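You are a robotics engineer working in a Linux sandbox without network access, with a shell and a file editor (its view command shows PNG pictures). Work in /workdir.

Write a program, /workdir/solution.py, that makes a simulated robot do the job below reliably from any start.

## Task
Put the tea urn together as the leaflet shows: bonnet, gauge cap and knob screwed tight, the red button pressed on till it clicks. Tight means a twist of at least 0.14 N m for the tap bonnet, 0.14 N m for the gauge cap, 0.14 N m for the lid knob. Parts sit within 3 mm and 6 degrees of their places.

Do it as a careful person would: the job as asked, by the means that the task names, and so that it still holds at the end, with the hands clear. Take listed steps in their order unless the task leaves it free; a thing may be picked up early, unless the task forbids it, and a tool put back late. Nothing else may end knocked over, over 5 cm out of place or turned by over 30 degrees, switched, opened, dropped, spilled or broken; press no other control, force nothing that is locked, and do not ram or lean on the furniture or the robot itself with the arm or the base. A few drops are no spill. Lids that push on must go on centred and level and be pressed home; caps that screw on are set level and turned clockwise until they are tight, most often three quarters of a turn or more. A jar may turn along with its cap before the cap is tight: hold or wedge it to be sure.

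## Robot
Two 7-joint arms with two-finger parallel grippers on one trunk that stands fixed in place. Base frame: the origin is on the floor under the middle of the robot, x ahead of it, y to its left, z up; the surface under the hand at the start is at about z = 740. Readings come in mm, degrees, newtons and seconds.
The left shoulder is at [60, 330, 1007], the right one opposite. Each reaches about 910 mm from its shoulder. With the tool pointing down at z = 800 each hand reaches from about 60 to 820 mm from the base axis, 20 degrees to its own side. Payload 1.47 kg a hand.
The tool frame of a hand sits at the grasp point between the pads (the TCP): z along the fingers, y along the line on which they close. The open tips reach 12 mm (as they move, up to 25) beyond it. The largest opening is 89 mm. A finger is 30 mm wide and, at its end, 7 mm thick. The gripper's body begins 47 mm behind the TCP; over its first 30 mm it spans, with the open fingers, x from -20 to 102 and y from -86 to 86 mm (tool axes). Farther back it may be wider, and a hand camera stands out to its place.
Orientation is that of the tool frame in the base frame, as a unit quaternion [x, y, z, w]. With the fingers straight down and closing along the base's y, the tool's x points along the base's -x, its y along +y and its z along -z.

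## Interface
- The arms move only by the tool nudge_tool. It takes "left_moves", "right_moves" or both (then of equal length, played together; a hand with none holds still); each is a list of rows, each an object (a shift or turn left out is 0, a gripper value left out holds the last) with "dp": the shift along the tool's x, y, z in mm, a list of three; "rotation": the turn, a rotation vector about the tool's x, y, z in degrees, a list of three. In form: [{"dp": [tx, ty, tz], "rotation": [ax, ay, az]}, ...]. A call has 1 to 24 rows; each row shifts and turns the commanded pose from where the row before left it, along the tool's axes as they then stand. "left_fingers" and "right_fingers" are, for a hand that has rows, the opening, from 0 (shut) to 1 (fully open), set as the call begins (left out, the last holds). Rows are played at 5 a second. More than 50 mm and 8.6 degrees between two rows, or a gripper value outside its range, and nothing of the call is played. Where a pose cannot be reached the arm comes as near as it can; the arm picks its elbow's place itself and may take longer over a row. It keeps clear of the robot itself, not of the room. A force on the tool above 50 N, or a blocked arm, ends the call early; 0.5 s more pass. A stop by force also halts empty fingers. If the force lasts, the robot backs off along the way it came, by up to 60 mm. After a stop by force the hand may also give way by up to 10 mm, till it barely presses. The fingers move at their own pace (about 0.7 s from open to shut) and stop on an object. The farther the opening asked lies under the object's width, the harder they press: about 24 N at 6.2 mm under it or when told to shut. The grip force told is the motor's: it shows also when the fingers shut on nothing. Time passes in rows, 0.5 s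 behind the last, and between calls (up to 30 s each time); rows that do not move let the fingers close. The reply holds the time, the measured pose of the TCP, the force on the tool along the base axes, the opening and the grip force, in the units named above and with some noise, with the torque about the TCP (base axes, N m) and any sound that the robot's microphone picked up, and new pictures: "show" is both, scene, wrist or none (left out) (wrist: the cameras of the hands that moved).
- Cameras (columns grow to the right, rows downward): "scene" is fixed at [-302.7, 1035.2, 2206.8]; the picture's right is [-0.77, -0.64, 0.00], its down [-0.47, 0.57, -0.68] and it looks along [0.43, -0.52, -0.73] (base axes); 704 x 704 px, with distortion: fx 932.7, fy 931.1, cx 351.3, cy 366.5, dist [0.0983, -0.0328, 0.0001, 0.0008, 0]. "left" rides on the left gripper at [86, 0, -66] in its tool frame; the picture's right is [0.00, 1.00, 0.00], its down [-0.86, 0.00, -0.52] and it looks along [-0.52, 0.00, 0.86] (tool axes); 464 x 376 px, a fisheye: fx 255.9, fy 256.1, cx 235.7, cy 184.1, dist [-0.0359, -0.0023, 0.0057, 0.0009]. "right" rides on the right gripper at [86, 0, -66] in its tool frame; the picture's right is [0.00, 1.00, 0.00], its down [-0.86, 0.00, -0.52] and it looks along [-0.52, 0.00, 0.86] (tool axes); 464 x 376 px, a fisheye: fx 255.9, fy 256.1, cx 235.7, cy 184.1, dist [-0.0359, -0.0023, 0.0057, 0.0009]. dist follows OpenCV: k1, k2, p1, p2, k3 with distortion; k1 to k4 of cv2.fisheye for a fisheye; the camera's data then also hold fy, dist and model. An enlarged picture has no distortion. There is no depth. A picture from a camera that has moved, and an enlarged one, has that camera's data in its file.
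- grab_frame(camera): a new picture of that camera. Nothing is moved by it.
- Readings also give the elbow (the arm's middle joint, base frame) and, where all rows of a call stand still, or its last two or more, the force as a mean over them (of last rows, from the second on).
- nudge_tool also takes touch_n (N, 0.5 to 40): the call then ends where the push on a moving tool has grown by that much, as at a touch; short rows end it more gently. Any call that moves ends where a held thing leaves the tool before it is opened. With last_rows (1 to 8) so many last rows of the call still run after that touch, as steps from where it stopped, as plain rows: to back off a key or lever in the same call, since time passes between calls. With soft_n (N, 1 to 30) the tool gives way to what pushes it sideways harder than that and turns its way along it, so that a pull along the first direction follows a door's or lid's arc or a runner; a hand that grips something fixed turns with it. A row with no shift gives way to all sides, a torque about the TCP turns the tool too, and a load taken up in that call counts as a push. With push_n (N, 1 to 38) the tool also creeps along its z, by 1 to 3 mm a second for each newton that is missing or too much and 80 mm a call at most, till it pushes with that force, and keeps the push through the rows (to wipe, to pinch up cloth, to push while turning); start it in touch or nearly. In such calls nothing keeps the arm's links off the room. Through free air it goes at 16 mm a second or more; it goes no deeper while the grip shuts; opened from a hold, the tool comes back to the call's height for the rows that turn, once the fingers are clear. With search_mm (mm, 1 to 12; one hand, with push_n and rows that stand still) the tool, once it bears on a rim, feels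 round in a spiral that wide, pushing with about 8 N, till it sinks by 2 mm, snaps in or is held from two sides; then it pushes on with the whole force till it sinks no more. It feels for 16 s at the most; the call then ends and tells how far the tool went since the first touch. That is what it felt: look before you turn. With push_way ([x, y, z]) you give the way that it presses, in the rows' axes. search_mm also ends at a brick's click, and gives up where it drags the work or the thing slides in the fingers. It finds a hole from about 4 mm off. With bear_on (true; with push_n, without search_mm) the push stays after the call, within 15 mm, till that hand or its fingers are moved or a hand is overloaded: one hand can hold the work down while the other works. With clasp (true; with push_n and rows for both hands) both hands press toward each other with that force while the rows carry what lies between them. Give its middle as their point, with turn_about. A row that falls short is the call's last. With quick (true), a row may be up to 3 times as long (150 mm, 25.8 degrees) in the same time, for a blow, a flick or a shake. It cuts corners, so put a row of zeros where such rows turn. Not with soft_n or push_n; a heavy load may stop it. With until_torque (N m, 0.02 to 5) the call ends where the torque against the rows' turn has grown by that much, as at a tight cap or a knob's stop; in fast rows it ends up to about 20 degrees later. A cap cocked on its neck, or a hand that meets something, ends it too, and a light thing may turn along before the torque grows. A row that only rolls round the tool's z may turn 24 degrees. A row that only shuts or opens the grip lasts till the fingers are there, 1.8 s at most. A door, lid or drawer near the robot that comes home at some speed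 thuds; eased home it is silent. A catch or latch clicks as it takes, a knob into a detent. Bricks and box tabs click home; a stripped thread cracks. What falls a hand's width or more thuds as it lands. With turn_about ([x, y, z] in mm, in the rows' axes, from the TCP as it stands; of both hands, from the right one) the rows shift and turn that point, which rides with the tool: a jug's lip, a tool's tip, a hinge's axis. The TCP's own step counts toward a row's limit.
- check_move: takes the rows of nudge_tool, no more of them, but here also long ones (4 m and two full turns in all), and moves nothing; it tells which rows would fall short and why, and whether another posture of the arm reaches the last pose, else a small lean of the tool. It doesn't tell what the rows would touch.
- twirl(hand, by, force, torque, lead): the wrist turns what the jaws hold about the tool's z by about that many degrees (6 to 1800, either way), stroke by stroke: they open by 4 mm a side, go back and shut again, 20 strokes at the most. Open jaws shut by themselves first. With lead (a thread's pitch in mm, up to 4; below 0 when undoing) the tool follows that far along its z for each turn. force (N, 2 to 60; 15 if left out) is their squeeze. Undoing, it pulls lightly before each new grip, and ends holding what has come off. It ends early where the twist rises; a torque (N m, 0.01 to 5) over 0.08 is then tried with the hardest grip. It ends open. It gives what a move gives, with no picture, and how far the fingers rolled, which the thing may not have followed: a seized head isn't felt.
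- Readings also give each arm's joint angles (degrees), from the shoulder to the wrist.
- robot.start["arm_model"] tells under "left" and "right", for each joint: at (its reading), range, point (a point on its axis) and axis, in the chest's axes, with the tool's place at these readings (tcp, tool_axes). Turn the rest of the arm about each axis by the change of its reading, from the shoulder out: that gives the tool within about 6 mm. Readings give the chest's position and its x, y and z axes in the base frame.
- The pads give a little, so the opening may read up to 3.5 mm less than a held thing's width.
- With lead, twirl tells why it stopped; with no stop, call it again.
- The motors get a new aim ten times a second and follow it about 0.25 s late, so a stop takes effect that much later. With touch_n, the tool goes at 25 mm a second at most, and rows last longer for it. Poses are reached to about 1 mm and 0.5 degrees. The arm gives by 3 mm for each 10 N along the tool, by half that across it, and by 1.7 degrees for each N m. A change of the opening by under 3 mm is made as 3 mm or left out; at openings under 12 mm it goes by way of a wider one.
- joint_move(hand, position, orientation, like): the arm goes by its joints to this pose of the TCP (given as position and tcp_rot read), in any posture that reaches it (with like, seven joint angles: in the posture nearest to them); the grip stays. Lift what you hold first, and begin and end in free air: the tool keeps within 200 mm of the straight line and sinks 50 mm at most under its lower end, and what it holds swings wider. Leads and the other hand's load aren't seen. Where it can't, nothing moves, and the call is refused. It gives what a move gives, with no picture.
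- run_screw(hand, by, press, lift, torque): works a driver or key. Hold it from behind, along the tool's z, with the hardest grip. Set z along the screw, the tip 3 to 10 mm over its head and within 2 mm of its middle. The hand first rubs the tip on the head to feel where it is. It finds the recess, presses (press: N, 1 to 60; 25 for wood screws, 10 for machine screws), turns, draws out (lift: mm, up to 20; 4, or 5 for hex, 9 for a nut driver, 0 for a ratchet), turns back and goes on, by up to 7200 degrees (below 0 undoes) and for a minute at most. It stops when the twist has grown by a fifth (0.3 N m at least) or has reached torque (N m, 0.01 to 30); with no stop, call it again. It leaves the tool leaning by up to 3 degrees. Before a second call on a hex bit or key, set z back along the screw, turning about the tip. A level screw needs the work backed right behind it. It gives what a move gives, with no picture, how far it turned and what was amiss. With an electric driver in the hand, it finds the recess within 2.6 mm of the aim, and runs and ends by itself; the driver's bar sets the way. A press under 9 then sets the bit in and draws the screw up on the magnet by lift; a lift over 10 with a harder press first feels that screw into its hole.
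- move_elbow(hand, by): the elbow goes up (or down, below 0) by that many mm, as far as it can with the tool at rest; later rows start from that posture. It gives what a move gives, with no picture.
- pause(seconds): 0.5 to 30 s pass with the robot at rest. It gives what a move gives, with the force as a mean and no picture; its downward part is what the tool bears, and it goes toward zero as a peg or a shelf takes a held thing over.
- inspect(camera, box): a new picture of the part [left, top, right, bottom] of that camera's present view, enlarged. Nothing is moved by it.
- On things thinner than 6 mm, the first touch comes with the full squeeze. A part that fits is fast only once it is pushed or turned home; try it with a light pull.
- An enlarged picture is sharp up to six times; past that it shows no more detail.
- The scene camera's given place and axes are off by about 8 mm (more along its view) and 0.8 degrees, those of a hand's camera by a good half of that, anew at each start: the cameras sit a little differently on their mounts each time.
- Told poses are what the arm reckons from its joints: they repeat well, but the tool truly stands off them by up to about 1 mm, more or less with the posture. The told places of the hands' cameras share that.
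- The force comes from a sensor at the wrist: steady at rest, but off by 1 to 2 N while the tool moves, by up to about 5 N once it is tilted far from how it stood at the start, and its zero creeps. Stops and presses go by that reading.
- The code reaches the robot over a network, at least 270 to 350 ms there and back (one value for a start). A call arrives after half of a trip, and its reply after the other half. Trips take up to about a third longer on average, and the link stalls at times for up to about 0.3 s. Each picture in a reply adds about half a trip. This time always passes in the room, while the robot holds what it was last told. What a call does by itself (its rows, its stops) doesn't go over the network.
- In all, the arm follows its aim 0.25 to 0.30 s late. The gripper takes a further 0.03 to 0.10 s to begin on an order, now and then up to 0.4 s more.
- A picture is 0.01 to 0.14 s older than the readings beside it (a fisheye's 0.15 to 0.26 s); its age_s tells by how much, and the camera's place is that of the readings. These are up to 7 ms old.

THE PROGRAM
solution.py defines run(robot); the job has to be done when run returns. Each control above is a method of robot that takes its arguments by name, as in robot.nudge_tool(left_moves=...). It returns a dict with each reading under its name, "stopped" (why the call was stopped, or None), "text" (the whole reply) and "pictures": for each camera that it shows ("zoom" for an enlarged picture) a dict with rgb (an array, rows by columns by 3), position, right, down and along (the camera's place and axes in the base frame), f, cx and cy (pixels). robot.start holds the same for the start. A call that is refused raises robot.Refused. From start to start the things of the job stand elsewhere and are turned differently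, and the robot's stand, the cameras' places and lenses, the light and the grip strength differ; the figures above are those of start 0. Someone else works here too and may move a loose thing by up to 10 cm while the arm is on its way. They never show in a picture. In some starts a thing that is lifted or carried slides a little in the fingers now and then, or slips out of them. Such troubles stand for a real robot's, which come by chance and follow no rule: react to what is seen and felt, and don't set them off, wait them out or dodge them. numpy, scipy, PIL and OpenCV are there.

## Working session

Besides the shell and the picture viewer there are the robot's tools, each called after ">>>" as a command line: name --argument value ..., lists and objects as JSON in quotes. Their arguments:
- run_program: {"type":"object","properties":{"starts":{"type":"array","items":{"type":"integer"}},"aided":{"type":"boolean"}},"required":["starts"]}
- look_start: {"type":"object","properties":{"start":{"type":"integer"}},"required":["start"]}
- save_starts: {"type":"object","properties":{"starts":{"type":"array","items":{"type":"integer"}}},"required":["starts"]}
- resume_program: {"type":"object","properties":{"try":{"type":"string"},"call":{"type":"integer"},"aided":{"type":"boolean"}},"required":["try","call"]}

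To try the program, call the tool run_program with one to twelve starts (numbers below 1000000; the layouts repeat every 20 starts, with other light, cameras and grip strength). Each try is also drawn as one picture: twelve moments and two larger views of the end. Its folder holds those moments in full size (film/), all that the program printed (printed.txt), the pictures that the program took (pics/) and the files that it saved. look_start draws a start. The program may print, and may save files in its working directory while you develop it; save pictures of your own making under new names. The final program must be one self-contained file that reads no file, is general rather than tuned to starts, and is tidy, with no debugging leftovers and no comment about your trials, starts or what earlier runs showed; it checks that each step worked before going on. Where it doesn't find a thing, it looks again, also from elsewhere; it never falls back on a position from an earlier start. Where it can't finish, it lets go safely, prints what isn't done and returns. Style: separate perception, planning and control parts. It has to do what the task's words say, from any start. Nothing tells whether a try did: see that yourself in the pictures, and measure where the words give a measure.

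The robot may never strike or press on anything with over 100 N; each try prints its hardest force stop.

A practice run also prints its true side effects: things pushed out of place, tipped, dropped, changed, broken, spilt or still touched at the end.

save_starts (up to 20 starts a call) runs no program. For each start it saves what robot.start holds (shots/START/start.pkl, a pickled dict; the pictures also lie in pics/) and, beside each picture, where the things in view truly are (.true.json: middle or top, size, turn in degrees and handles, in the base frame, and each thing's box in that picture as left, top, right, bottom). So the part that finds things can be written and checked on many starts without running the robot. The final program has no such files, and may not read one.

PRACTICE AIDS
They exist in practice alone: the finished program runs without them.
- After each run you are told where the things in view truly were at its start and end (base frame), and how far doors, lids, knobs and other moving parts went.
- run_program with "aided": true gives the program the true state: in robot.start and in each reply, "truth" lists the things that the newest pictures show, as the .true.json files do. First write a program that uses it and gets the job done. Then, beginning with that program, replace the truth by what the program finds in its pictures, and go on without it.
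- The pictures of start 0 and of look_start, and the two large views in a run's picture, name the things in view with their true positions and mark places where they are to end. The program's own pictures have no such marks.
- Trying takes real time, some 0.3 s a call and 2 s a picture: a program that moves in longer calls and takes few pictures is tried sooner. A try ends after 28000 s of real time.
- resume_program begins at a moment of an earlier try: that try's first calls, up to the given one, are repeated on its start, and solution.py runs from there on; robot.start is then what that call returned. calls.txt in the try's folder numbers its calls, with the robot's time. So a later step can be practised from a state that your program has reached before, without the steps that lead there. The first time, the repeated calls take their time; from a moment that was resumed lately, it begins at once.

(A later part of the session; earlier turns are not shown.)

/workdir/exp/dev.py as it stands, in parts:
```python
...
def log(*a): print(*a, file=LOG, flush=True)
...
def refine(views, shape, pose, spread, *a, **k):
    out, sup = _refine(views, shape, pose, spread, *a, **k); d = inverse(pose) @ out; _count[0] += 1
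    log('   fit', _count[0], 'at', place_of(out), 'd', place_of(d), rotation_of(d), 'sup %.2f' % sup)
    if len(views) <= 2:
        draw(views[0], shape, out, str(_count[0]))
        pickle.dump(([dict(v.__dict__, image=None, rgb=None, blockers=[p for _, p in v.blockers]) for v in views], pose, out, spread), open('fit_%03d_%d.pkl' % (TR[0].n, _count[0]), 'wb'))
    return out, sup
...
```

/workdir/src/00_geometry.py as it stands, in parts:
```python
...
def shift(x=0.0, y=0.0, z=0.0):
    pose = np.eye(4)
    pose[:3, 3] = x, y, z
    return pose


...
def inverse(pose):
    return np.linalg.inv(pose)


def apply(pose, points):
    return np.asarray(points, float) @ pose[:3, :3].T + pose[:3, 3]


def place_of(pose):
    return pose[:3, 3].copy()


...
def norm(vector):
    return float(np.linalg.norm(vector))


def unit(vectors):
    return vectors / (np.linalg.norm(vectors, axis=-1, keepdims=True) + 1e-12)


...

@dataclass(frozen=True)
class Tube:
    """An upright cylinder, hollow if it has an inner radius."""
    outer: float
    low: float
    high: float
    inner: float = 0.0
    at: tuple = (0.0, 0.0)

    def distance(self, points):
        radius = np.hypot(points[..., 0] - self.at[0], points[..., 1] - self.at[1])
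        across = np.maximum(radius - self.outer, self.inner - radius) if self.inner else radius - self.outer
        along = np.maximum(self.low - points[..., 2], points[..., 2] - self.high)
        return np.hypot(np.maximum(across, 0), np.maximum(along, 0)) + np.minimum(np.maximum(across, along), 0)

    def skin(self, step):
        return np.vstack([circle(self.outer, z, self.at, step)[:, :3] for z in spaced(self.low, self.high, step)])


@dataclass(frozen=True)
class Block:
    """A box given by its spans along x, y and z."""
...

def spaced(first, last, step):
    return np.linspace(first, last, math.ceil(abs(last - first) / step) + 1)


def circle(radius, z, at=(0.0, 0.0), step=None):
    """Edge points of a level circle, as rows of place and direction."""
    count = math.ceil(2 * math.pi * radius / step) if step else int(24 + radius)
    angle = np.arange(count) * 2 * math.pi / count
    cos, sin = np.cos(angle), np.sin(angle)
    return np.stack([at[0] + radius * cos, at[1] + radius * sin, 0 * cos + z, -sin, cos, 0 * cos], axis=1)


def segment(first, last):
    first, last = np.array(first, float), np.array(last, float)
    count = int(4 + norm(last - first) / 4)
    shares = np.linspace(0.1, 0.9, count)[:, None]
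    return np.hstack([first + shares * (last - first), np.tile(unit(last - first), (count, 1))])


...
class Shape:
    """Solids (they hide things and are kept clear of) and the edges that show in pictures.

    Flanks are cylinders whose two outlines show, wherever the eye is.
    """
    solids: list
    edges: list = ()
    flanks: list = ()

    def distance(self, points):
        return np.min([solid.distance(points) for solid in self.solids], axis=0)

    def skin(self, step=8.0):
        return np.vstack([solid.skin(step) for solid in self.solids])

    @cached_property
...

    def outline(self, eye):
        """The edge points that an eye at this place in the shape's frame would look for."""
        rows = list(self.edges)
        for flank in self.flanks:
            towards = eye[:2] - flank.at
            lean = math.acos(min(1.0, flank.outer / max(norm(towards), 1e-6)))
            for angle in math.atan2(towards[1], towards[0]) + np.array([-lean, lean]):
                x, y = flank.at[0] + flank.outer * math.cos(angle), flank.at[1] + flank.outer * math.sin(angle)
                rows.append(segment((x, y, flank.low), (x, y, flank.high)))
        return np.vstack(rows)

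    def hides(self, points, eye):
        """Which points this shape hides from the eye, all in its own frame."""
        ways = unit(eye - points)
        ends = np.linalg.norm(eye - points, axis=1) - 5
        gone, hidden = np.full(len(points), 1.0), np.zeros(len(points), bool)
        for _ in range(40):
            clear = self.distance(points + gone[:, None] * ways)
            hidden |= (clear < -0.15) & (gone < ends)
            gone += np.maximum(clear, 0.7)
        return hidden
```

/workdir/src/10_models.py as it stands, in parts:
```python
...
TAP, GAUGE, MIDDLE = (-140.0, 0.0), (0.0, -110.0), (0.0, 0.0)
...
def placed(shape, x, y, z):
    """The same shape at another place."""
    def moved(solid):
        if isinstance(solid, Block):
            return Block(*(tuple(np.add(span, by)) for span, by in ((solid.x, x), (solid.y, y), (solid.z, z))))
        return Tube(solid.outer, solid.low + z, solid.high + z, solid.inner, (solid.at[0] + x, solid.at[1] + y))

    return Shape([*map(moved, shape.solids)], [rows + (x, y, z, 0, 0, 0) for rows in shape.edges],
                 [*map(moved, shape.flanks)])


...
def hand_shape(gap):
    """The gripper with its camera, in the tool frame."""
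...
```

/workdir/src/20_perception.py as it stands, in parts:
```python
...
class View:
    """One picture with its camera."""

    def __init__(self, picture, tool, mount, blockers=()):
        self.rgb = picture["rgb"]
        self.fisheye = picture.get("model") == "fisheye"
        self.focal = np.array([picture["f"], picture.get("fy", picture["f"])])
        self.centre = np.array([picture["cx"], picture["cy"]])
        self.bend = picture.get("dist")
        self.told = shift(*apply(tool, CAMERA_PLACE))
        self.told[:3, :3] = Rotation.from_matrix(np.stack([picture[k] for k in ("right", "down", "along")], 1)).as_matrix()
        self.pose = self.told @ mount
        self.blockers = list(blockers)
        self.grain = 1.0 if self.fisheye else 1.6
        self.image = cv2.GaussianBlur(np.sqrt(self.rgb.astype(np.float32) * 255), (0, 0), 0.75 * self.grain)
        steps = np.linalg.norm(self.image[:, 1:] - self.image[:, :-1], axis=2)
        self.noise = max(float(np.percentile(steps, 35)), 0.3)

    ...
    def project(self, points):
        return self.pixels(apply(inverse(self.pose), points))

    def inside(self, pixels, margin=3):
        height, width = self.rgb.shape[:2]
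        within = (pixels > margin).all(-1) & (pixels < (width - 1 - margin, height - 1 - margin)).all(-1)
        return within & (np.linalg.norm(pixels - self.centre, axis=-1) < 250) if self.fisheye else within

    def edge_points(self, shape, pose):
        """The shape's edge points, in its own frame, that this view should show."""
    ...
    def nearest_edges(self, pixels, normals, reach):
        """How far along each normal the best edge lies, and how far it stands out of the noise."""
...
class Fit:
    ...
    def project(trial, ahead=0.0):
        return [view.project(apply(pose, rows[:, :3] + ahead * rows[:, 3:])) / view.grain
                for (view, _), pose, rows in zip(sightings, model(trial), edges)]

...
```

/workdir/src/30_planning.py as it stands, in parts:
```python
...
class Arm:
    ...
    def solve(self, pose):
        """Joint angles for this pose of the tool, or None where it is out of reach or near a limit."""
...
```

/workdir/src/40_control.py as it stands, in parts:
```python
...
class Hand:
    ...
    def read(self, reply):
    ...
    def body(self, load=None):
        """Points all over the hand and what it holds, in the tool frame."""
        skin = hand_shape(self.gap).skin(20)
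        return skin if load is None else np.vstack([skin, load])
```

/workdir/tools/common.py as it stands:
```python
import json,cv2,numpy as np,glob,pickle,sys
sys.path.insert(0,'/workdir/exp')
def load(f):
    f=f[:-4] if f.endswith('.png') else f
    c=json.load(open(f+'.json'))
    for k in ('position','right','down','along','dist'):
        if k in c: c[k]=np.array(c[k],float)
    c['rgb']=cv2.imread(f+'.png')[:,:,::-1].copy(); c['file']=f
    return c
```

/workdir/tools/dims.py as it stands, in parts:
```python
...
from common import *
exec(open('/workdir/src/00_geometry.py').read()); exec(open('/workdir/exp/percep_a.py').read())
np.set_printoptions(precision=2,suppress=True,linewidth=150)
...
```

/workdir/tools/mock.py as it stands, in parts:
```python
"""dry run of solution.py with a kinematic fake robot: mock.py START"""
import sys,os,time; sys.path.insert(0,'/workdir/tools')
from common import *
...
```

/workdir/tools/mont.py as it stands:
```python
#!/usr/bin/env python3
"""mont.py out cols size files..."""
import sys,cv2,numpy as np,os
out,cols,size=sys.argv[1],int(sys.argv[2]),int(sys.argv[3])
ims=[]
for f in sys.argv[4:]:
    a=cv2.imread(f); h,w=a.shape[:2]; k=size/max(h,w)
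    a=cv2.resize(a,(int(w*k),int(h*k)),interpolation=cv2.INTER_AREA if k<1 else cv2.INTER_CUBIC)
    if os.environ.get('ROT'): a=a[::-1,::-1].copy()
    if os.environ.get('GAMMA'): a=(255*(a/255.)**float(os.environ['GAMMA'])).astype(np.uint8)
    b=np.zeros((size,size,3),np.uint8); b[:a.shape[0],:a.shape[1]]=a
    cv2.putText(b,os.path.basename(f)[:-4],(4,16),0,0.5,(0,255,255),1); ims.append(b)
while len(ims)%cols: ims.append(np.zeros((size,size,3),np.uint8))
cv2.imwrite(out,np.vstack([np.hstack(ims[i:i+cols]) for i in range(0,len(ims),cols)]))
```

```bash
cd /workdir; cat > tools/lg.sh <<'E'
#!/bin/bash
# lg.sh run [from to]: short log
d=$(ls -d /workdir/runs/$1* | head -1)
if [ -z "$2" ]; then grep -vE '^#[0-9]+ [0-9]+s .*[0-9] *$|^#[0-9]+ (inspect|grab)|^   cam' $d/log.txt | cut -c1-210 | tr -s ' '
else awk -v a=$2 -v b=$3 '/^#[0-9]+/{n=substr($1,2)+0} n>=a&&n<=b' $d/log.txt | cut -c1-230 | tr -s ' '; fi
E
chmod +x tools/lg.sh; tools/lg.sh 013 | sed "s/'size'.*'yaw'/yaw/"
```

```text
=== state 119 tap bonnet cpu 1
plan tap bonnet right pitch 18 yaw -140 -> -25 15.862121250326638
no readings
 fit 1 at [ 244.57 -219.33 740. ] d [-0.86 -1.11 0. ] [0. 0. 0.] sup 0.41
no readings
 fit 2 at [ 245.48 -219.43 740. ] d [-0.63 0.33 0. ] [ 0. -0. 0.] sup 0.43
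no readings
 fit 3 at [320.65 -50.67 928.46] d [1.02 0.16 0.76] [-0.41 0.8 -0. ] sup 0.64
 fit 4 at [462.62 -49.33 740. ] d [2.92 0.5 0. ] [0. 0. 0.] sup 0.54
 fit 5 at [459.6 -50.66 740. ] d [-0.11 -0.82 0. ] [0. 0. 0.] sup 0.32
#137 230s nudge r 22 {'touch_n': 3} p [320. -49.1 925.5] yaw -25.1 f [ 0. -0.4 1.1] m [0.06 0. 0.03] gap 33.2 27.7 STOP in row 20 (right hand): touch; 's line, as far along as the tool got
TOUCH0 [-137.67 1. 155.99]
#139 233s nudge r 24 {'touch_n': 3} p [317.8 -50.2 925.7] yaw -25.1 f [ 0.2 -0.4 0.8] m [0.05 0.03 0.02] gap 33.2 27.6 STOP in row 3 (right hand): touch; 's line, as far along as the tool got
TOUCH tap bonnet True [-139.88 -0.09 156.19]
STROKE 27.60390476600793 27.60390476600793 dz -0.40000000000009095 twist 0.021102650220107304
STROKE 68.0421058324298 95.64601059843773 dz -0.10000000000002274 twist 0.0435726341437009
STROKE 68.01615479220993 163.66216539064766 dz -0.1999999999999318 twist 0.033819614875684786
STROKE 67.72042801465824 231.3825934053059 dz 0.0 twist 0.04003187997147692
STROKE 67.98398348862315 299.36657689392905 dz -0.1999999999999318 twist 0.06321675453042654
STROKE 68.06362895128223 367.4302058452113 dz -0.10000000000002274 twist 0.04283434361510902
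STROKE 68.06033393014354 435.4905397753548 dz -0.10000000000002274 twist 0.04695030771545713
STROKE 68.01710244031261 503.50764221566743 dz 0.0 twist 0.04658113029834837
STROKE 68.17393964941971 571.6815818650871 dz -0.10000000000002274 twist 0.06563426620625093
no readings
TRUTH {'name': 'tap bonnet', 'centre': [320.0, -50.0, 890.0], yaw: 23.0, 'tilt': 0, 'foot_top_z': [882.0, 898.0]}
 fit 6 at [319.58 -50.04 882. ] d [-0.11 0.48 0. ] [0. 0. 0.] sup 0.40
=== state 181 red tap button cpu 2
plan red tap button right pitch 10 yaw 163 -> -10 10.590306602749067
no readings
 fit 7 at [ 439.88 -416.37 740. ] d [-0.25 -0.29 0. ] [0. 0. 0.] sup 0.58
no readings
 fit 8 at [ 439.81 -416.16 740. ] d [0.13 0.08 0. ] [ 0. 0. -0.] sup 0.44
no readings
 fit 9 at [320.24 -50.72 924.88] d [ 0.57 -0.09 -0.12] [-0.15 1. 0. ] sup 0.55
 fit 10 at [460.71 -49.12 740. ] d [1.02 0.72 0. ] [0. 0. 0.] sup 0.44
#198 361s nudge r 22 {'touch_n': 3} p [319.1 -48.9 930.2] yaw -9.9 f [-0.6 -0.7 1.2] m [ 0.05 -0.01 0.02] gap 22.0 27.9 STOP in row 15 (right hand): touch; 's line, as far along as the tool got
TOUCH red tap button True [-139.41 1.44 159.79]
PRESS 5 [-139.05 1.53 159.5 ]
 TEXT ['heard: snap']
PRESS 10 [-139.25 0.77 158.1 ]
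PRESS 15 [-138.99 0.97 157.9 ]
PRESS 20 [-138.83 1.16 157.7 ]
PRESS 26 [-138.17 0.95 153.7 ]
no readings
TRUTH {'name': 'red tap button', 'centre': [320.0, -49.0, 906.0], yaw: 126.0, 'tilt': 0, 'foot_top_z': [899.0, 913.0]}
 fit 11 at [319.53 -49.04 899. ] d [-0.16 1.48 0. ] [0. 0. 0.] sup 0.57
=== state 209 gauge tube cpu 3
plan gauge tube right pitch 0 yaw -180 -> -160 4.125973056375607
no readings
 fit 12 at [ 584.76 -374.72 745. ] d [-0.24 -0.72 0. ] [0. 0. 0.] sup 0.52
no readings
 fit 13 at [ 584.93 -374.84 745. ] d [-0.17 0.77 0. ] [ 0. -0. -0.] sup 0.51
no readings
 fit 14 at [ 460.76 -161.44 1010.35] d [ 0.07 0.38 -0.25] [-0.14 0.09 -0. ] sup 0.74
 fit 15 at [458.46 -50.36 740. ] d [-1.24 -0.51 0. ] [0. 0. 0.] sup 0.61
#228 416s nudge r 16 {'touch_n': 3} p [ 459.6 -160.2 1031.2] yaw -160.0 f [ 0.8 0.2 -0.5] m [ 0.02 -0.1 0.01] gap 12.0 28.0 STOP in row 9 (right hand): touch; 's line, as far along as the tool got
TOUCH gauge tube True [ -0.47 -110.99 125.05]
no readings
TRUTH {'name': 'gauge tube', 'centre': [461.0, -160.0, 933.0], yaw: -70.0, 'tilt': 0, 'foot_top_z': [856.0, 1011.0]}
 fit 16 at [ 460.83 -160.6 856. ] d [ 0.6 -0.76 0. ] [0. 0. 0.] sup 0.57
=== state 232 gauge cap cpu 4
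plan gauge cap right pitch 0 yaw -166 -> -160 4.073166679799909
no readings
 fit 17 at [ 650.84 -201.06 740. ] d [0.04 1.57 0. ] [0. 0. 0.] sup 0.53
no readings
 fit 18 at [ 650.46 -200.73 740. ] d [ 0.29 -0.2 0. ] [-0. -0. 0.] sup 0.43
no readings
 fit 19 at [ 459.71 -160.04 1021.17] d [ 0.89 0.09 -1.13] [ 0.05 1.4 -0. ] sup 0.49
 fit 20 at [458.67 -49.98 740. ] d [-1.03 -0.14 0. ] [0. 0. 0.] sup 0.54
#248 449s nudge r 24 {'touch_n': 3} p [ 460.4 -159.7 1031.3] yaw -159.6 f [-1.2 -0.8 0. ] m [0.04 0.02 0.01] gap 30.0 27.8 STOP in row 17 (right hand): touch; 's line, as far along as the tool got
TOUCH gauge cap True [ -1.63 -110.59 253.01]
STROKE 44.046225844370326 44.046225844370326 dz -0.5 twist 0.03154187314973533
STROKE 87.66827222993197 131.7144980743023 dz -0.6000000000001364 twist 0.020088061141789983
STROKE 87.93512154493646 219.64961961923876 dz -0.7000000000000455 twist 0.04115913074599036
STROKE 87.83994892036469 307.48956853960345 dz -0.7999999999999545 twist 0.038723486218175424
STROKE 87.43422292696522 394.9237914665687 dz -0.6999999999998181 twist 0.04008799786070411
STROKE 87.77832162807312 482.7021130946418 dz -0.5 twist 0.029173759748553702
STROKE 87.88997118724495 570.5920842818867 dz -0.5 twist 0.03988333663303391
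STROKE 88.09573443750361 658.6878187193904 dz -0.3999999999998636 twist 0.029722639987135833
STROKE 87.73453654265148 746.422355262042 dz -0.6000000000001364 twist 0.03134451911424136
no readings
TRUTH {'name': 'gauge cap', 'centre': [459.0, -160.0, 1003.0], yaw: 25.0, 'tilt': 0, 'foot_top_z': [989.0, 1017.0]}
 fit 21 at [ 459.26 -159.91 989. ] d [-0.96 -0.07 0. ] [0. 0. 0.] sup 0.52
=== state 289 pump stem cpu 6
plan pump stem left pitch 0 yaw -160 -> 140 6.454490538577411
no readings
 fit 22 at [299.41 453.62 740. ] d [-0.09 -1.43 0. ] [0. 0. 0.] sup 0.94
no readings
 fit 23 at [298.78 453.17 740. ] d [0.75 0.2 0. ] [ 0. -0. 0.] sup 0.82
no readings
 fit 24 at [ 459.33 -49.04 1013.57] d [0.52 0.19 0.67] [-0.25 -0.39 -0. ] sup 0.93
 fit 25 at [458.18 -50.99 740. ] d [-1.53 -1.14 0. ] [0. 0. 0.] sup 0.97
#311 616s nudge l 14 {'touch_n': 3} p [458.8 -50.9 974.3] yaw 140.3 f [ 0.1 -0.1 0.6] m [-0.04 -0.03 -0.01] gap 8.8 27.7 STOP in row 13 (left hand): touch; 's line, as far along as the tool got
TOUCH pump stem True [ -1.41 -1.87 110.57]
no readings
TRUTH {'name': 'pump stem', 'centre': [459.0, -51.0, 911.0], yaw: -129.0, 'tilt': 0, 'foot_top_z': [850.0, 972.0]}
 fit 26 at [457.8 -51.57 850. ] d [-1.91 -1.72 0. ] [0. 0. 0.] sup 0.90
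=== state 315 leaf basket cpu 8
plan leaf basket left pitch 0 yaw 161 -> 140 7.578932357243433
no readings
 fit 27 at [555.26 151.56 740. ] d [-1.17 -1.93 0. ] [0. 0. 0.] sup 0.68
Traceback (most recent call last):
 File "solution.py", line 1035, in run
 hand, plan, held = job.pick(part)
 ~~~~~~~~^^^^^^
 File "solution.py", line 900, in pick
 raise Trouble(f"the fingers closed to {hand.gap} mm on the {part.name}")
<run_path>.Trouble: the fingers closed to 5.2 mm on the leaf basket

=== state 322 end cpu 9
```

```bash
cd /workdir; tools/mont.py view/a.png 4 450 runs/013_start12/fit_*_{1,3,4,5,6,10,11,14,15,19,20,21}.jpg; tools/lg.sh 013 139 150 | grep -v TEXT; tools/lg.sh 013 248 256;  tools/lg.sh 013 280 288 | grep '^#'
```

```text
#139 233s nudge r 24 {'touch_n': 3} p [317.8 -50.2 925.7] yaw -25.1 f [ 0.2 -0.4 0.8] m [0.05 0.03 0.02] gap 33.2 27.6 STOP in row 3 (right hand): touch; 's line, as far along as the tool got
TOUCH tap bonnet True [-139.88 -0.09 156.19]
#140 235s nudge r 7 {'push_n': 5, 'push_way': [0.32, -0.01, 0.95], 'until_torque': 0.08} p [317.6 -49.1 925.3] yaw -52.7 f [ 0.3 -0.7 5.8] m [0.05 0.04 0.02] gap 33.2 27.7 
STROKE 27.60390476600793 27.60390476600793 dz -0.40000000000009095 twist 0.021102650220107304
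#141 237s nudge r 1 {'right_fingers': 0.48} p [317.3 -49.4 922.6] yaw -52.7 f [ 0. -0.7 0.3] m [0.1 0.01 0.04] gap 43.2 0.0 
#142 240s nudge r 9 p [317.7 -51.5 925.4] yaw 14.9 f [0.3 0.2 0.3] m [0.01 0.03 0.02] gap 43.2 0.1 
#143 241s nudge r 1 {'right_fingers': 0.0} p [317.5 -51.6 926. ] yaw 14.8 f [ 0.1 -0.7 2.5] m [ 0.04 -0.07 0.02] gap 8.0 28.1 
#144 246s nudge r 17 {'push_n': 5, 'push_way': [0.32, -0.01, 0.95], 'until_torque': 0.08} p [317.3 -48.3 925.9] yaw -53.2 f [ 0.2 -1.6 4.7] m [ 0.06 -0.01 0.04] gap 8.0 27.7 
STROKE 68.0421058324298 95.64601059843773 dz -0.10000000000002274 twist 0.0435726341437009
#145 247s nudge r 1 {'right_fingers': 0.48} p [316.8 -47.6 924.4] yaw -53.3 f [ 0. -0.2 -0.3] m [ 0.01 -0.01 0.01] gap 43.6 0.0 
#146 249s nudge r 9 p [316. -51.9 926.2] yaw 14.9 f [ 0. -0.1 0.1] m [ 0.01 -0.01 0.02] gap 43.6 0.0 
#147 251s nudge r 1 {'right_fingers': 0.0} p [315.9 -52. 926.3] yaw 14.9 f [-0.3 -0.1 -0.1] m [ 0.03 -0.05 0.02] gap 8.0 27.5 
#148 255s nudge r 17 {'push_n': 5, 'push_way': [0.32, -0.02, 0.95], 'until_torque': 0.08} p [318.1 -48.2 926.1] yaw -53.1 f [-0.8 -1.1 5.6] m [-0.02 -0.01 0.03] gap 8.0 27.7 
STROKE 68.01615479220993 163.66216539064766 dz -0.1999999999999318 twist 0.033819614875684786
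#149 257s nudge r 1 {'right_fingers': 0.48} p [318.1 -49. 923.1] yaw -53.3 f [-0.2 -0.6 0.1] m [ 0.09 -0.03 0.04] gap 42.8 0.1 
#150 260s nudge r 9 p [317.2 -51.1 926. ] yaw 15.2 f [ 0.3 -0.1 -0.3] m [0.02 0.04 0.01] gap 42.8 0.0 
#248 449s nudge r 24 {'touch_n': 3} p [ 460.4 -159.7 1031.3] yaw -159.6 f [-1.2 -0.8 0. ] m [0.04 0.02 0.01] gap 30.0 27.8 STOP in row 17 (right hand): touch; 's line, as far along as the tool got
TOUCH gauge cap True [ -1.63 -110.59 253.01]
#249 452s nudge r 11 {'push_n': 5, 'push_way': [0.03, 0.0, 1.0], 'until_torque': 0.08} p [ 460.4 -160.4 1030.8] yaw 156.3 f [-2.7 0.8 4.7] m [-0.07 0.06 0.03] gap 30.0 27.3 
STROKE 44.046225844370326 44.046225844370326 dz -0.5 twist 0.03154187314973533
#250 454s nudge r 1 {'right_fingers': 0.44} p [ 460.2 -160.2 1026.8] yaw 156.3 f [-0.2 -0.2 -0.2] m [ 0.04 -0.03 0. ] gap 39.2 0.1 
#251 457s nudge r 12 p [ 457.9 -159. 1030. ] yaw -114.3 f [ 0. -0.2 -0.5] m [0.02 0. 0.02] gap 38.8 0.1 
#252 459s nudge r 1 {'right_fingers': 0.0} p [ 460. -159.6 1030.9] yaw -114.6 f [ 2.6 -0.5 -0.1] m [-0.03 -0.13 0. ] gap 30.0 28.3 
#253 466s nudge r 22 {'push_n': 5, 'push_way': [0.02, 0.0, 1.0], 'until_torque': 0.08} p [ 459.6 -160.3 1030.3] yaw 157.7 f [4.4 0.7 5.6] m [ 0.04 -0.09 0.02] gap 30.0 27.4 
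STROKE 87.66827222993197 131.7144980743023 dz -0.6000000000001364 twist 0.020088061141789983
#254 468s nudge r 1 {'right_fingers': 0.44} p [ 459.6 -160.2 1030.3] yaw 157.6 f [-0.3 -0.4 0.3] m [ 0.05 -0.03 0. ] gap 38.8 0.1 
#255 471s nudge r 11 p [ 457. -160.7 1025.5] yaw -114.7 f [-0.1 -0.4 0. ] m [ 0.06 -0.02 0.01] gap 38.8 0.1 
#256 472s nudge r 1 p [ 457.4 -158.8 1030.2] yaw -114.7 f [ 0. -0.3 -0.2] m [ 0.05 -0.01 0. ] gap 38.8 0.1 
#280 550s nudge r 12 p [ 457.9 -160.9 1028.2] yaw -114.5 f [-0.2 -0.4 0. ] m [ 0.06 -0.03 0.01] gap 39.6 0.1 
#281 551s nudge r 1 {'right_fingers': 0.0} p [ 458.9 -161.3 1028.7] yaw -114.8 f [ 2.7 -1.4 0.3] m [ 0.06 -0.05 -0.01] gap 29.6 27.9 
#282 560s nudge r 22 {'push_n': 5, 'push_way': [-0.0, 0.01, 1.0], 'until_torque': 0.08} p [ 458.1 -160.1 1028.1] yaw 157.5 f [-1. -2. 5.2] m [-0.04 0.13 0.03] gap 29.2 28.2 
#283 562s nudge r 1 {'right_fingers': 0.44} p [ 457. -160.1 1025.6] yaw 157.5 f [-0.1 -0.2 -0.1] m [ 0.02 -0.01 0.02] gap 39.2 0.1 
#284 565s nudge r 11 p [ 458.6 -161.2 1027.3] yaw -114.5 f [ 0. -0.4 -0.3] m [0.03 0. 0.01] gap 39.2 0.1 
#285 566s nudge r 1 {'right_fingers': 0.0} p [ 458.8 -161.4 1027.4] yaw -114.8 f [ 1. -0.9 0.1] m [ 0.03 -0.06 0.01] gap 29.6 27.4 
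#286 inspect scene 
#287 568s nudge r 1 {'right_fingers': 0.43} p [ 458.4 -160.4 1027.6] yaw -114.6 f [-0.2 -0.1 -0.1] m [ 0.02 -0.02 0.02] gap 38.4 0.1 
#288 569s nudge r 3 p [ 457.4 -160.5 1059.8] yaw -114.6 f [-0.2 -0.2 -0.1] m [ 0.03 -0.02 0.01] gap 38.4 0.1 
```

View /workdir/view/a.png

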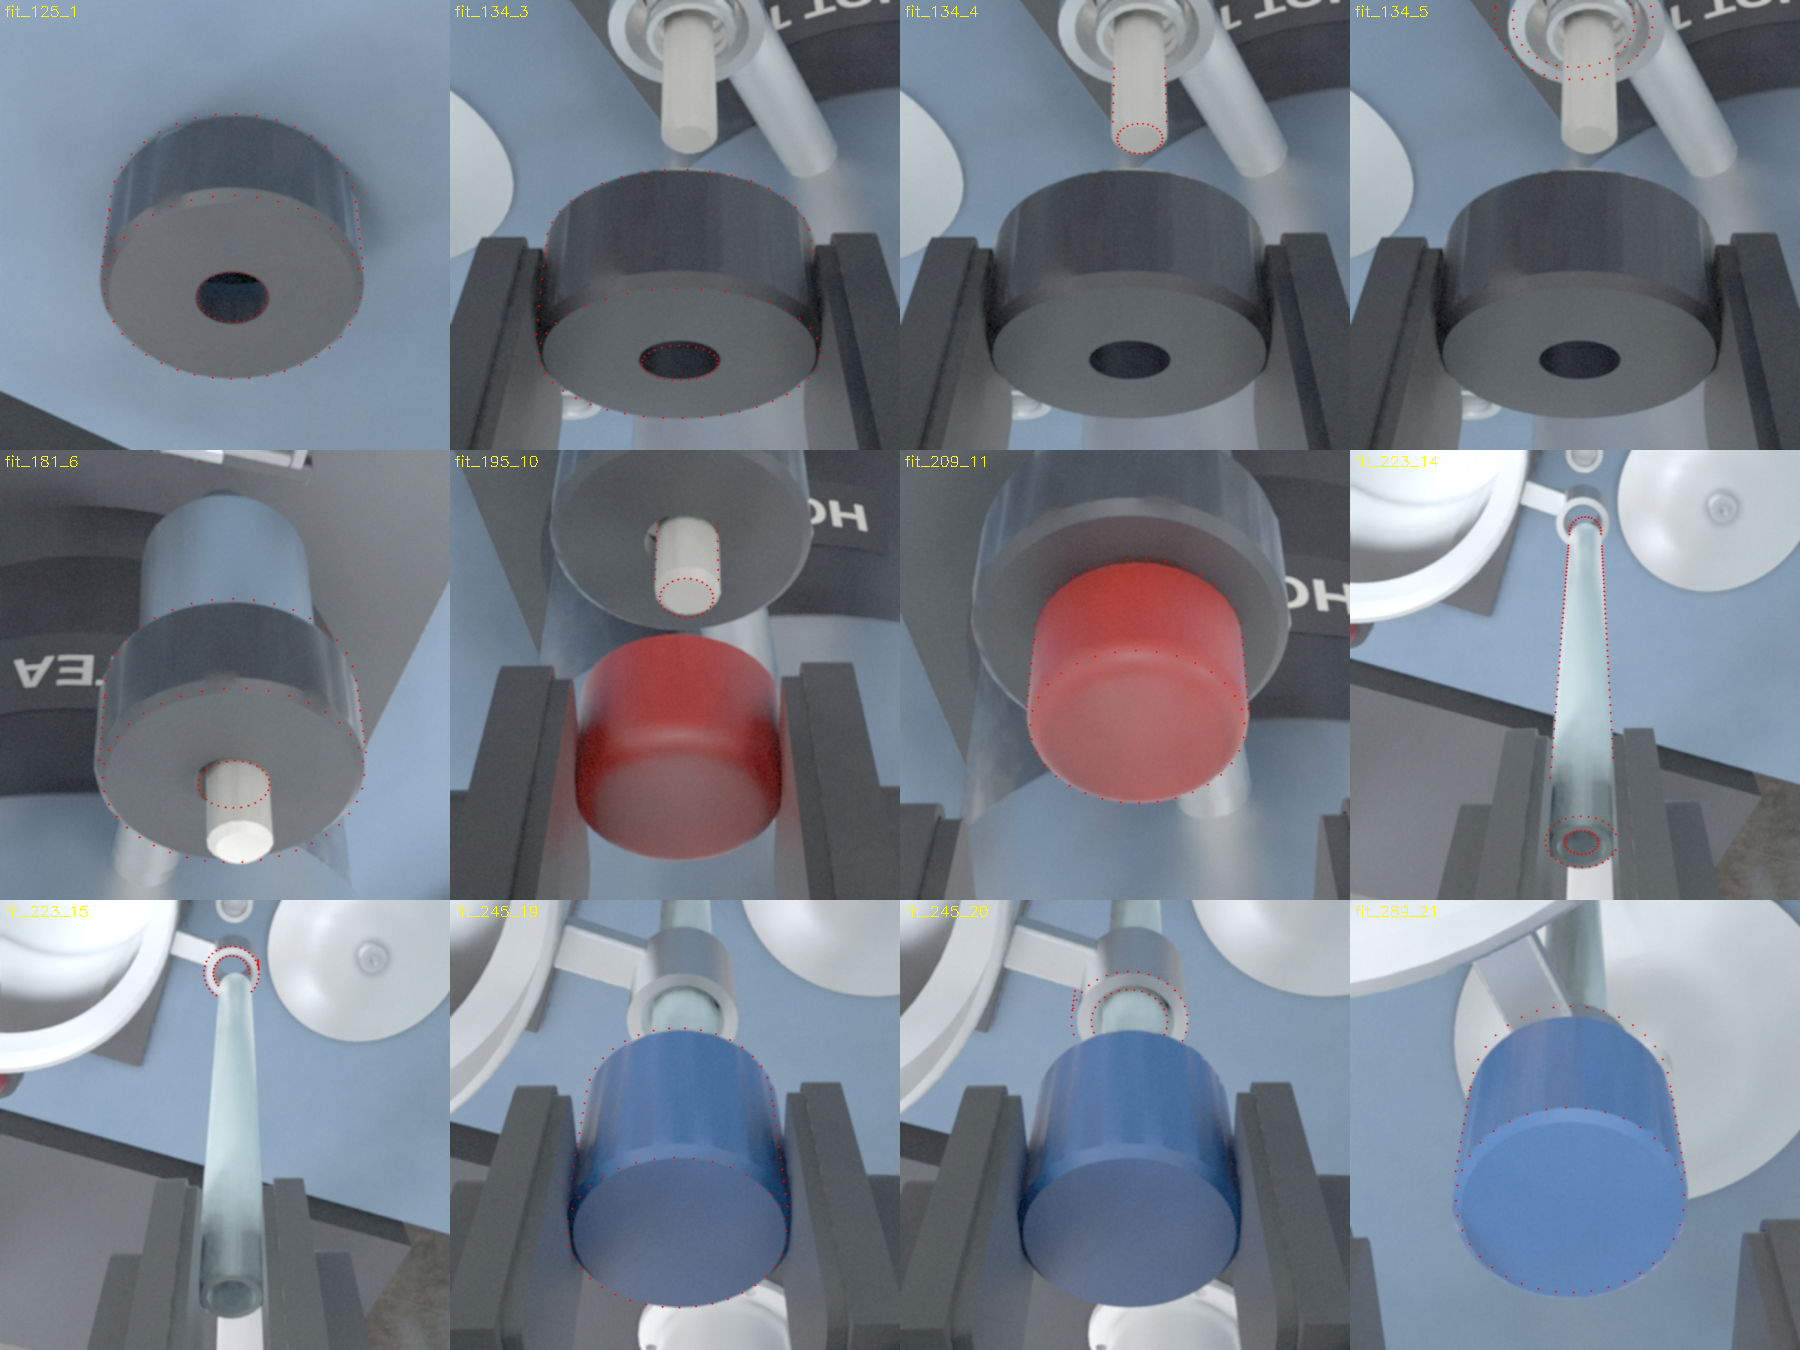

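```bash
cd /workdir
python3 - <<'E'
p='/workdir/src/00_geometry.py'; s=open(p).read()
s=s.replace('''def spaced(''','''@dataclass(frozen=True)
class Puck:
    """An upright cylinder with rounded edges, of which the outline shows."""
    outer: float
    low: float
    high: float
    rounding: float
    open_below: bool = False

    def outline(self, eye):
        rows = circle(self.outer, (self.low + self.high) / 2)
        outward = rows[:, :3] * (1, 1, 0) / self.outer
        towards = eye - rows[:, :3]
        slope = np.arctan2(-(towards * outward).sum(axis=1), towards[:, 2])
        rows[:, :3] = outward * (self.outer - self.rounding * (1 - np.cos(slope)))[:, None]
        rows[:, 2] = np.where(slope > 0, self.high - self.rounding, self.low + self.rounding) + self.rounding * np.sin(slope)
        flanks = Tube(self.outer, self.low + self.rounding, self.high - self.rounding).outline(eye)
        return np.vstack([rows[slope > 0] if self.open_below else rows, flanks])


def spaced(''')
s=s.replace('''    def skin(self, step):
        return np.vstack([circle(self.outer, z''','''    def outline(self, eye):
        """Its two flanks, as an eye at this place sees them."""
        towards = eye[:2] - self.at
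        lean = math.acos(min(1.0, self.outer / max(norm(towards), 1e-6)))
        angles = math.atan2(towards[1], towards[0]) + np.array([-lean, lean])
        sides = np.add(self.at, self.outer * np.stack([np.cos(angles), np.sin(angles)], axis=1))
        return np.vstack([segment((*side, self.low), (*side, self.high)) for side in sides])

    def skin(self, step):
        return np.vstack([circle(self.outer, z''')
a=s.index('        rows = list(self.edges)'); b=s.index('    def hides')
s=s[:a]+'''        return np.vstack([*self.edges, *(body.outline(eye) for body in self.rounds)])

'''+s[b:]
s=s.replace("    flanks: list = ()","    rounds: list = ()").replace("Flanks are cylinders whose two outlines show, wherever the eye is.","Rounds are cylinders whose outlines show, wherever the eye is.")
open(p,'w').write(s)
E
cat > tools/off.py <<'E'
import sys; sys.path.insert(0,'/workdir/tools')
from common import *
import time
for f in sorted(glob.glob('/workdir/src/[0-3]*.py')): exec(open(f).read())
np.set_printoptions(precision=2,suppress=True,linewidth=170)
def saved(run,k):
    """view, prior pose, result pose of fit k of a run"""
    d=glob.glob(f'/workdir/runs/{run}*')[0]; f=glob.glob(f'{d}/fit_*_{k}.pkl')[0]
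    vs,pose,out,spread=pickle.load(open(f,'rb')); s=vs[0]
    for j in sorted(glob.glob(f'{d}/pics/*.json')):
        c=json.load(open(j))
        if 'f' in c and abs(c['f']-s['focal'][0])<.01 and abs(c['cx']-s['centre'][0])<.01 and norm(np.array(c['position'])-s['told'][:3,3])<4: break
    else: raise Exception('no pic')
    tool=s['blockers'][0]; v=View(load(j[:-5]),tool,inverse(s['told'])@s['pose']); v.pose=s['pose']; v.tool=tool; v.file=j
    return v,pose,out
def overlay(items,out='/workdir/view/a.png',cols=4,k=1.0):
    ims=[]
    for v,sh,po in items:
        im=cv2.resize(np.sqrt(v.rgb[:,:,::-1]*255.).astype(np.uint8),None,fx=k,fy=k)
        for u in v.project(apply(po,v.edge_points(sh,po)[:,:3])): cv2.circle(im,tuple((((u+.5)*k-.5)*16).astype(int)),12,(0,0,255) if v.rgb[...,0].mean()<v.rgb[...,2].mean() else (0,255,0),-1,16,4)
        n=int(464*k); b=np.zeros((n,n,3),np.uint8); b[:im.shape[0],:im.shape[1]]=im[:n,:n]; ims.append(b)
    while len(ims)%cols: ims.append(ims[0]*0)
    cv2.imwrite(out,np.vstack([np.hstack(ims[i:i+cols]) for i in range(0,len(ims),cols)]))
def dims(name,make,d0,groups,prior=3.,reaches=(12,8,6,4,3,2,2,1.5,1.5)):
    """groups: list of (view,pose); each has free x,y"""
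    keys=list(d0); d=dict(d0); P=[p for _,p in groups]
    for reach in reaches:
        O=[];J=[];W=[]
        for gi,(v,_) in enumerate(groups):
            eye=apply(inverse(P[gi]),place_of(v.pose)); sh=make(**d); rows=sh.outline(eye)
            ok=v.inside(v.project(apply(P[gi],rows[:,:3])))&~sh.hides(rows[:,:3],eye)
            for b,w in v.blockers: ok&=~b.hides(apply(inverse(w)@P[gi],rows[:,:3]),apply(inverse(w),place_of(v.pose)))
            pr=lambda r,po:v.project(apply(po,r))/v.grain
            u=pr(rows[ok,:3],P[gi]); n=unit(pr(rows[ok,:3]+.1*rows[ok,3:],P[gi])-u)[:,::-1]*(1,-1)
            o,s=v.nearest_edges(u*v.grain,n,reach); j=np.zeros((len(u),len(keys)+2*len(groups)))
            for i,k in enumerate(keys):
                for e in (1e-3,-1e-3):
                    r2=make(**{**d,k:d[k]+e}).outline(eye)
                    if len(r2)==len(rows): break
                j[:,i]=np.clip(((pr(r2[ok,:3],P[gi])-u)*n).sum(1)/e,-30,30)
            for i,dl in enumerate((shift(x=.01),shift(y=.01))): j[:,len(keys)+2*gi+i]=((pr(rows[ok,:3],P[gi]@dl)-u)*n).sum(1)/.01
            O.append(o);J.append(j);W.append(np.clip(s/3-.6,0,1))
        O,J,W=np.concatenate(O),np.vstack(J),np.concatenate(W); st=np.zeros(J.shape[1])
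        for _ in range(6):
            m=O-J@st; w=W/(1+(m/(.25*reach))**2)**2; st=np.linalg.solve(J.T@(J*w[:,None])+np.eye(len(st))*prior,J.T@(w*O))
        for i,k in enumerate(keys): d[k]+=st[i]
        for gi in range(len(groups)): s=st[len(keys)+2*gi:]; P[gi]=P[gi]@shift(s[0],s[1])
    print(name,' '.join('%s=%.2f'%kv for kv in d.items()),'sup %.2f'%np.mean(W*(abs(m)<.9)),[place_of(p) for p in P])
    return [(v,make(**d),p) for (v,_),p in zip(groups,P)]
E
sed -i 's/\[\*map(moved, shape.flanks)\]/[*map(moved, shape.rounds)]/' src/10_models.py
cat > /tmp/d.py <<'E'
exec(open('/workdir/tools/off.py').read())
def G(run,k,gap=None,z=None,d=(0,0)):
    v,p,o=saved(run,k)
    if gap is not None: v.blockers=[(hand_shape(gap),v.tool)]
    o=shift(*o[:3,3])@shift(*d)
    if z is not None: o[2,3]=z
    return v,o
def cap(r,h,c,rh=0): return Shape([Tube(r-c,0,h-.2,rh),Tube(r-.2,c,h-c,rh)],[circle(rh,h)] if rh else [],[Puck(r,0,h,c)])
it=[]
it+=dims('bonnet',cap,dict(r=17,h=16,c=1.8,rh=4.7),[G('013',1),G('013',2,33.5)])
it+=dims('button',cap,dict(r=11,h=14,c=2),[G('013',7),G('013',8,22)])
it+=dims('cap',cap,dict(r=15,h=28,c=1.8),[G('013',17),G('013',18,30)])
def pl(r,h,rs,hs,c,c2): return Shape([Tube(r-.3,0,h),Tube(rs-.3,0,hs-.3)],[circle(r,h)],[Puck(r,0,h,c),Puck(rs,h,hs,c2,True)])
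it+=dims('plunger',pl,dict(r=8,h=12,rs=4,hs=46,c=.3,c2=1),[G('012',11),G('012',12,8)])
def mouth(r,ri): return Shape([Tube(r,128,145,ri,TAP)],[circle(r,145,TAP),circle(ri,145,TAP)],[Tube(r,128,145,0,TAP)])
it+=dims('tap',mouth,dict(r=12.7,ri=9.8),[G('012',14),G('012',19)])
def sp(r,h,c): return Shape([Tube(r-1,0,h-1)],[],[Puck(r,0,h,c)])
it+=dims('spring',sp,dict(r=7.2,h=13,c=.5),[G('012',16),G('012',17,14)])
overlay(it)
E
python3 /tmp/d.py
```

```text
bonnet r=16.87 h=16.82 c=2.05 rh=4.69 sup 0.77 [array([ 245.02, -218.93,  740.  ]), array([ 244.75, -220.12,  740.  ])]
button r=10.78 h=14.34 c=1.56 sup 0.80 [array([ 439.87, -416.29,  740.  ]), array([ 439.9 , -416.29,  740.  ])]
cap r=15.02 h=27.31 c=1.28 sup 0.76 [array([ 650.32, -201.03,  740.  ]), array([ 650.62, -201.52,  740.  ])]
plunger r=8.26 h=11.98 rs=4.08 hs=46.00 c=0.01 c2=1.46 sup 0.89 [array([241.06, 168.45, 740.  ]), array([240.75, 168.7 , 740.  ])]
tap r=12.59 ri=9.88 sup 0.88 [array([460.09, -50.04, 740.  ]), array([460.24, -49.78, 740.  ])]
spring r=7.06 h=12.45 c=-0.09 sup 0.66 [array([ 286.94, -268.45,  740.  ]), array([ 286.94, -269.01,  740.  ])]
```

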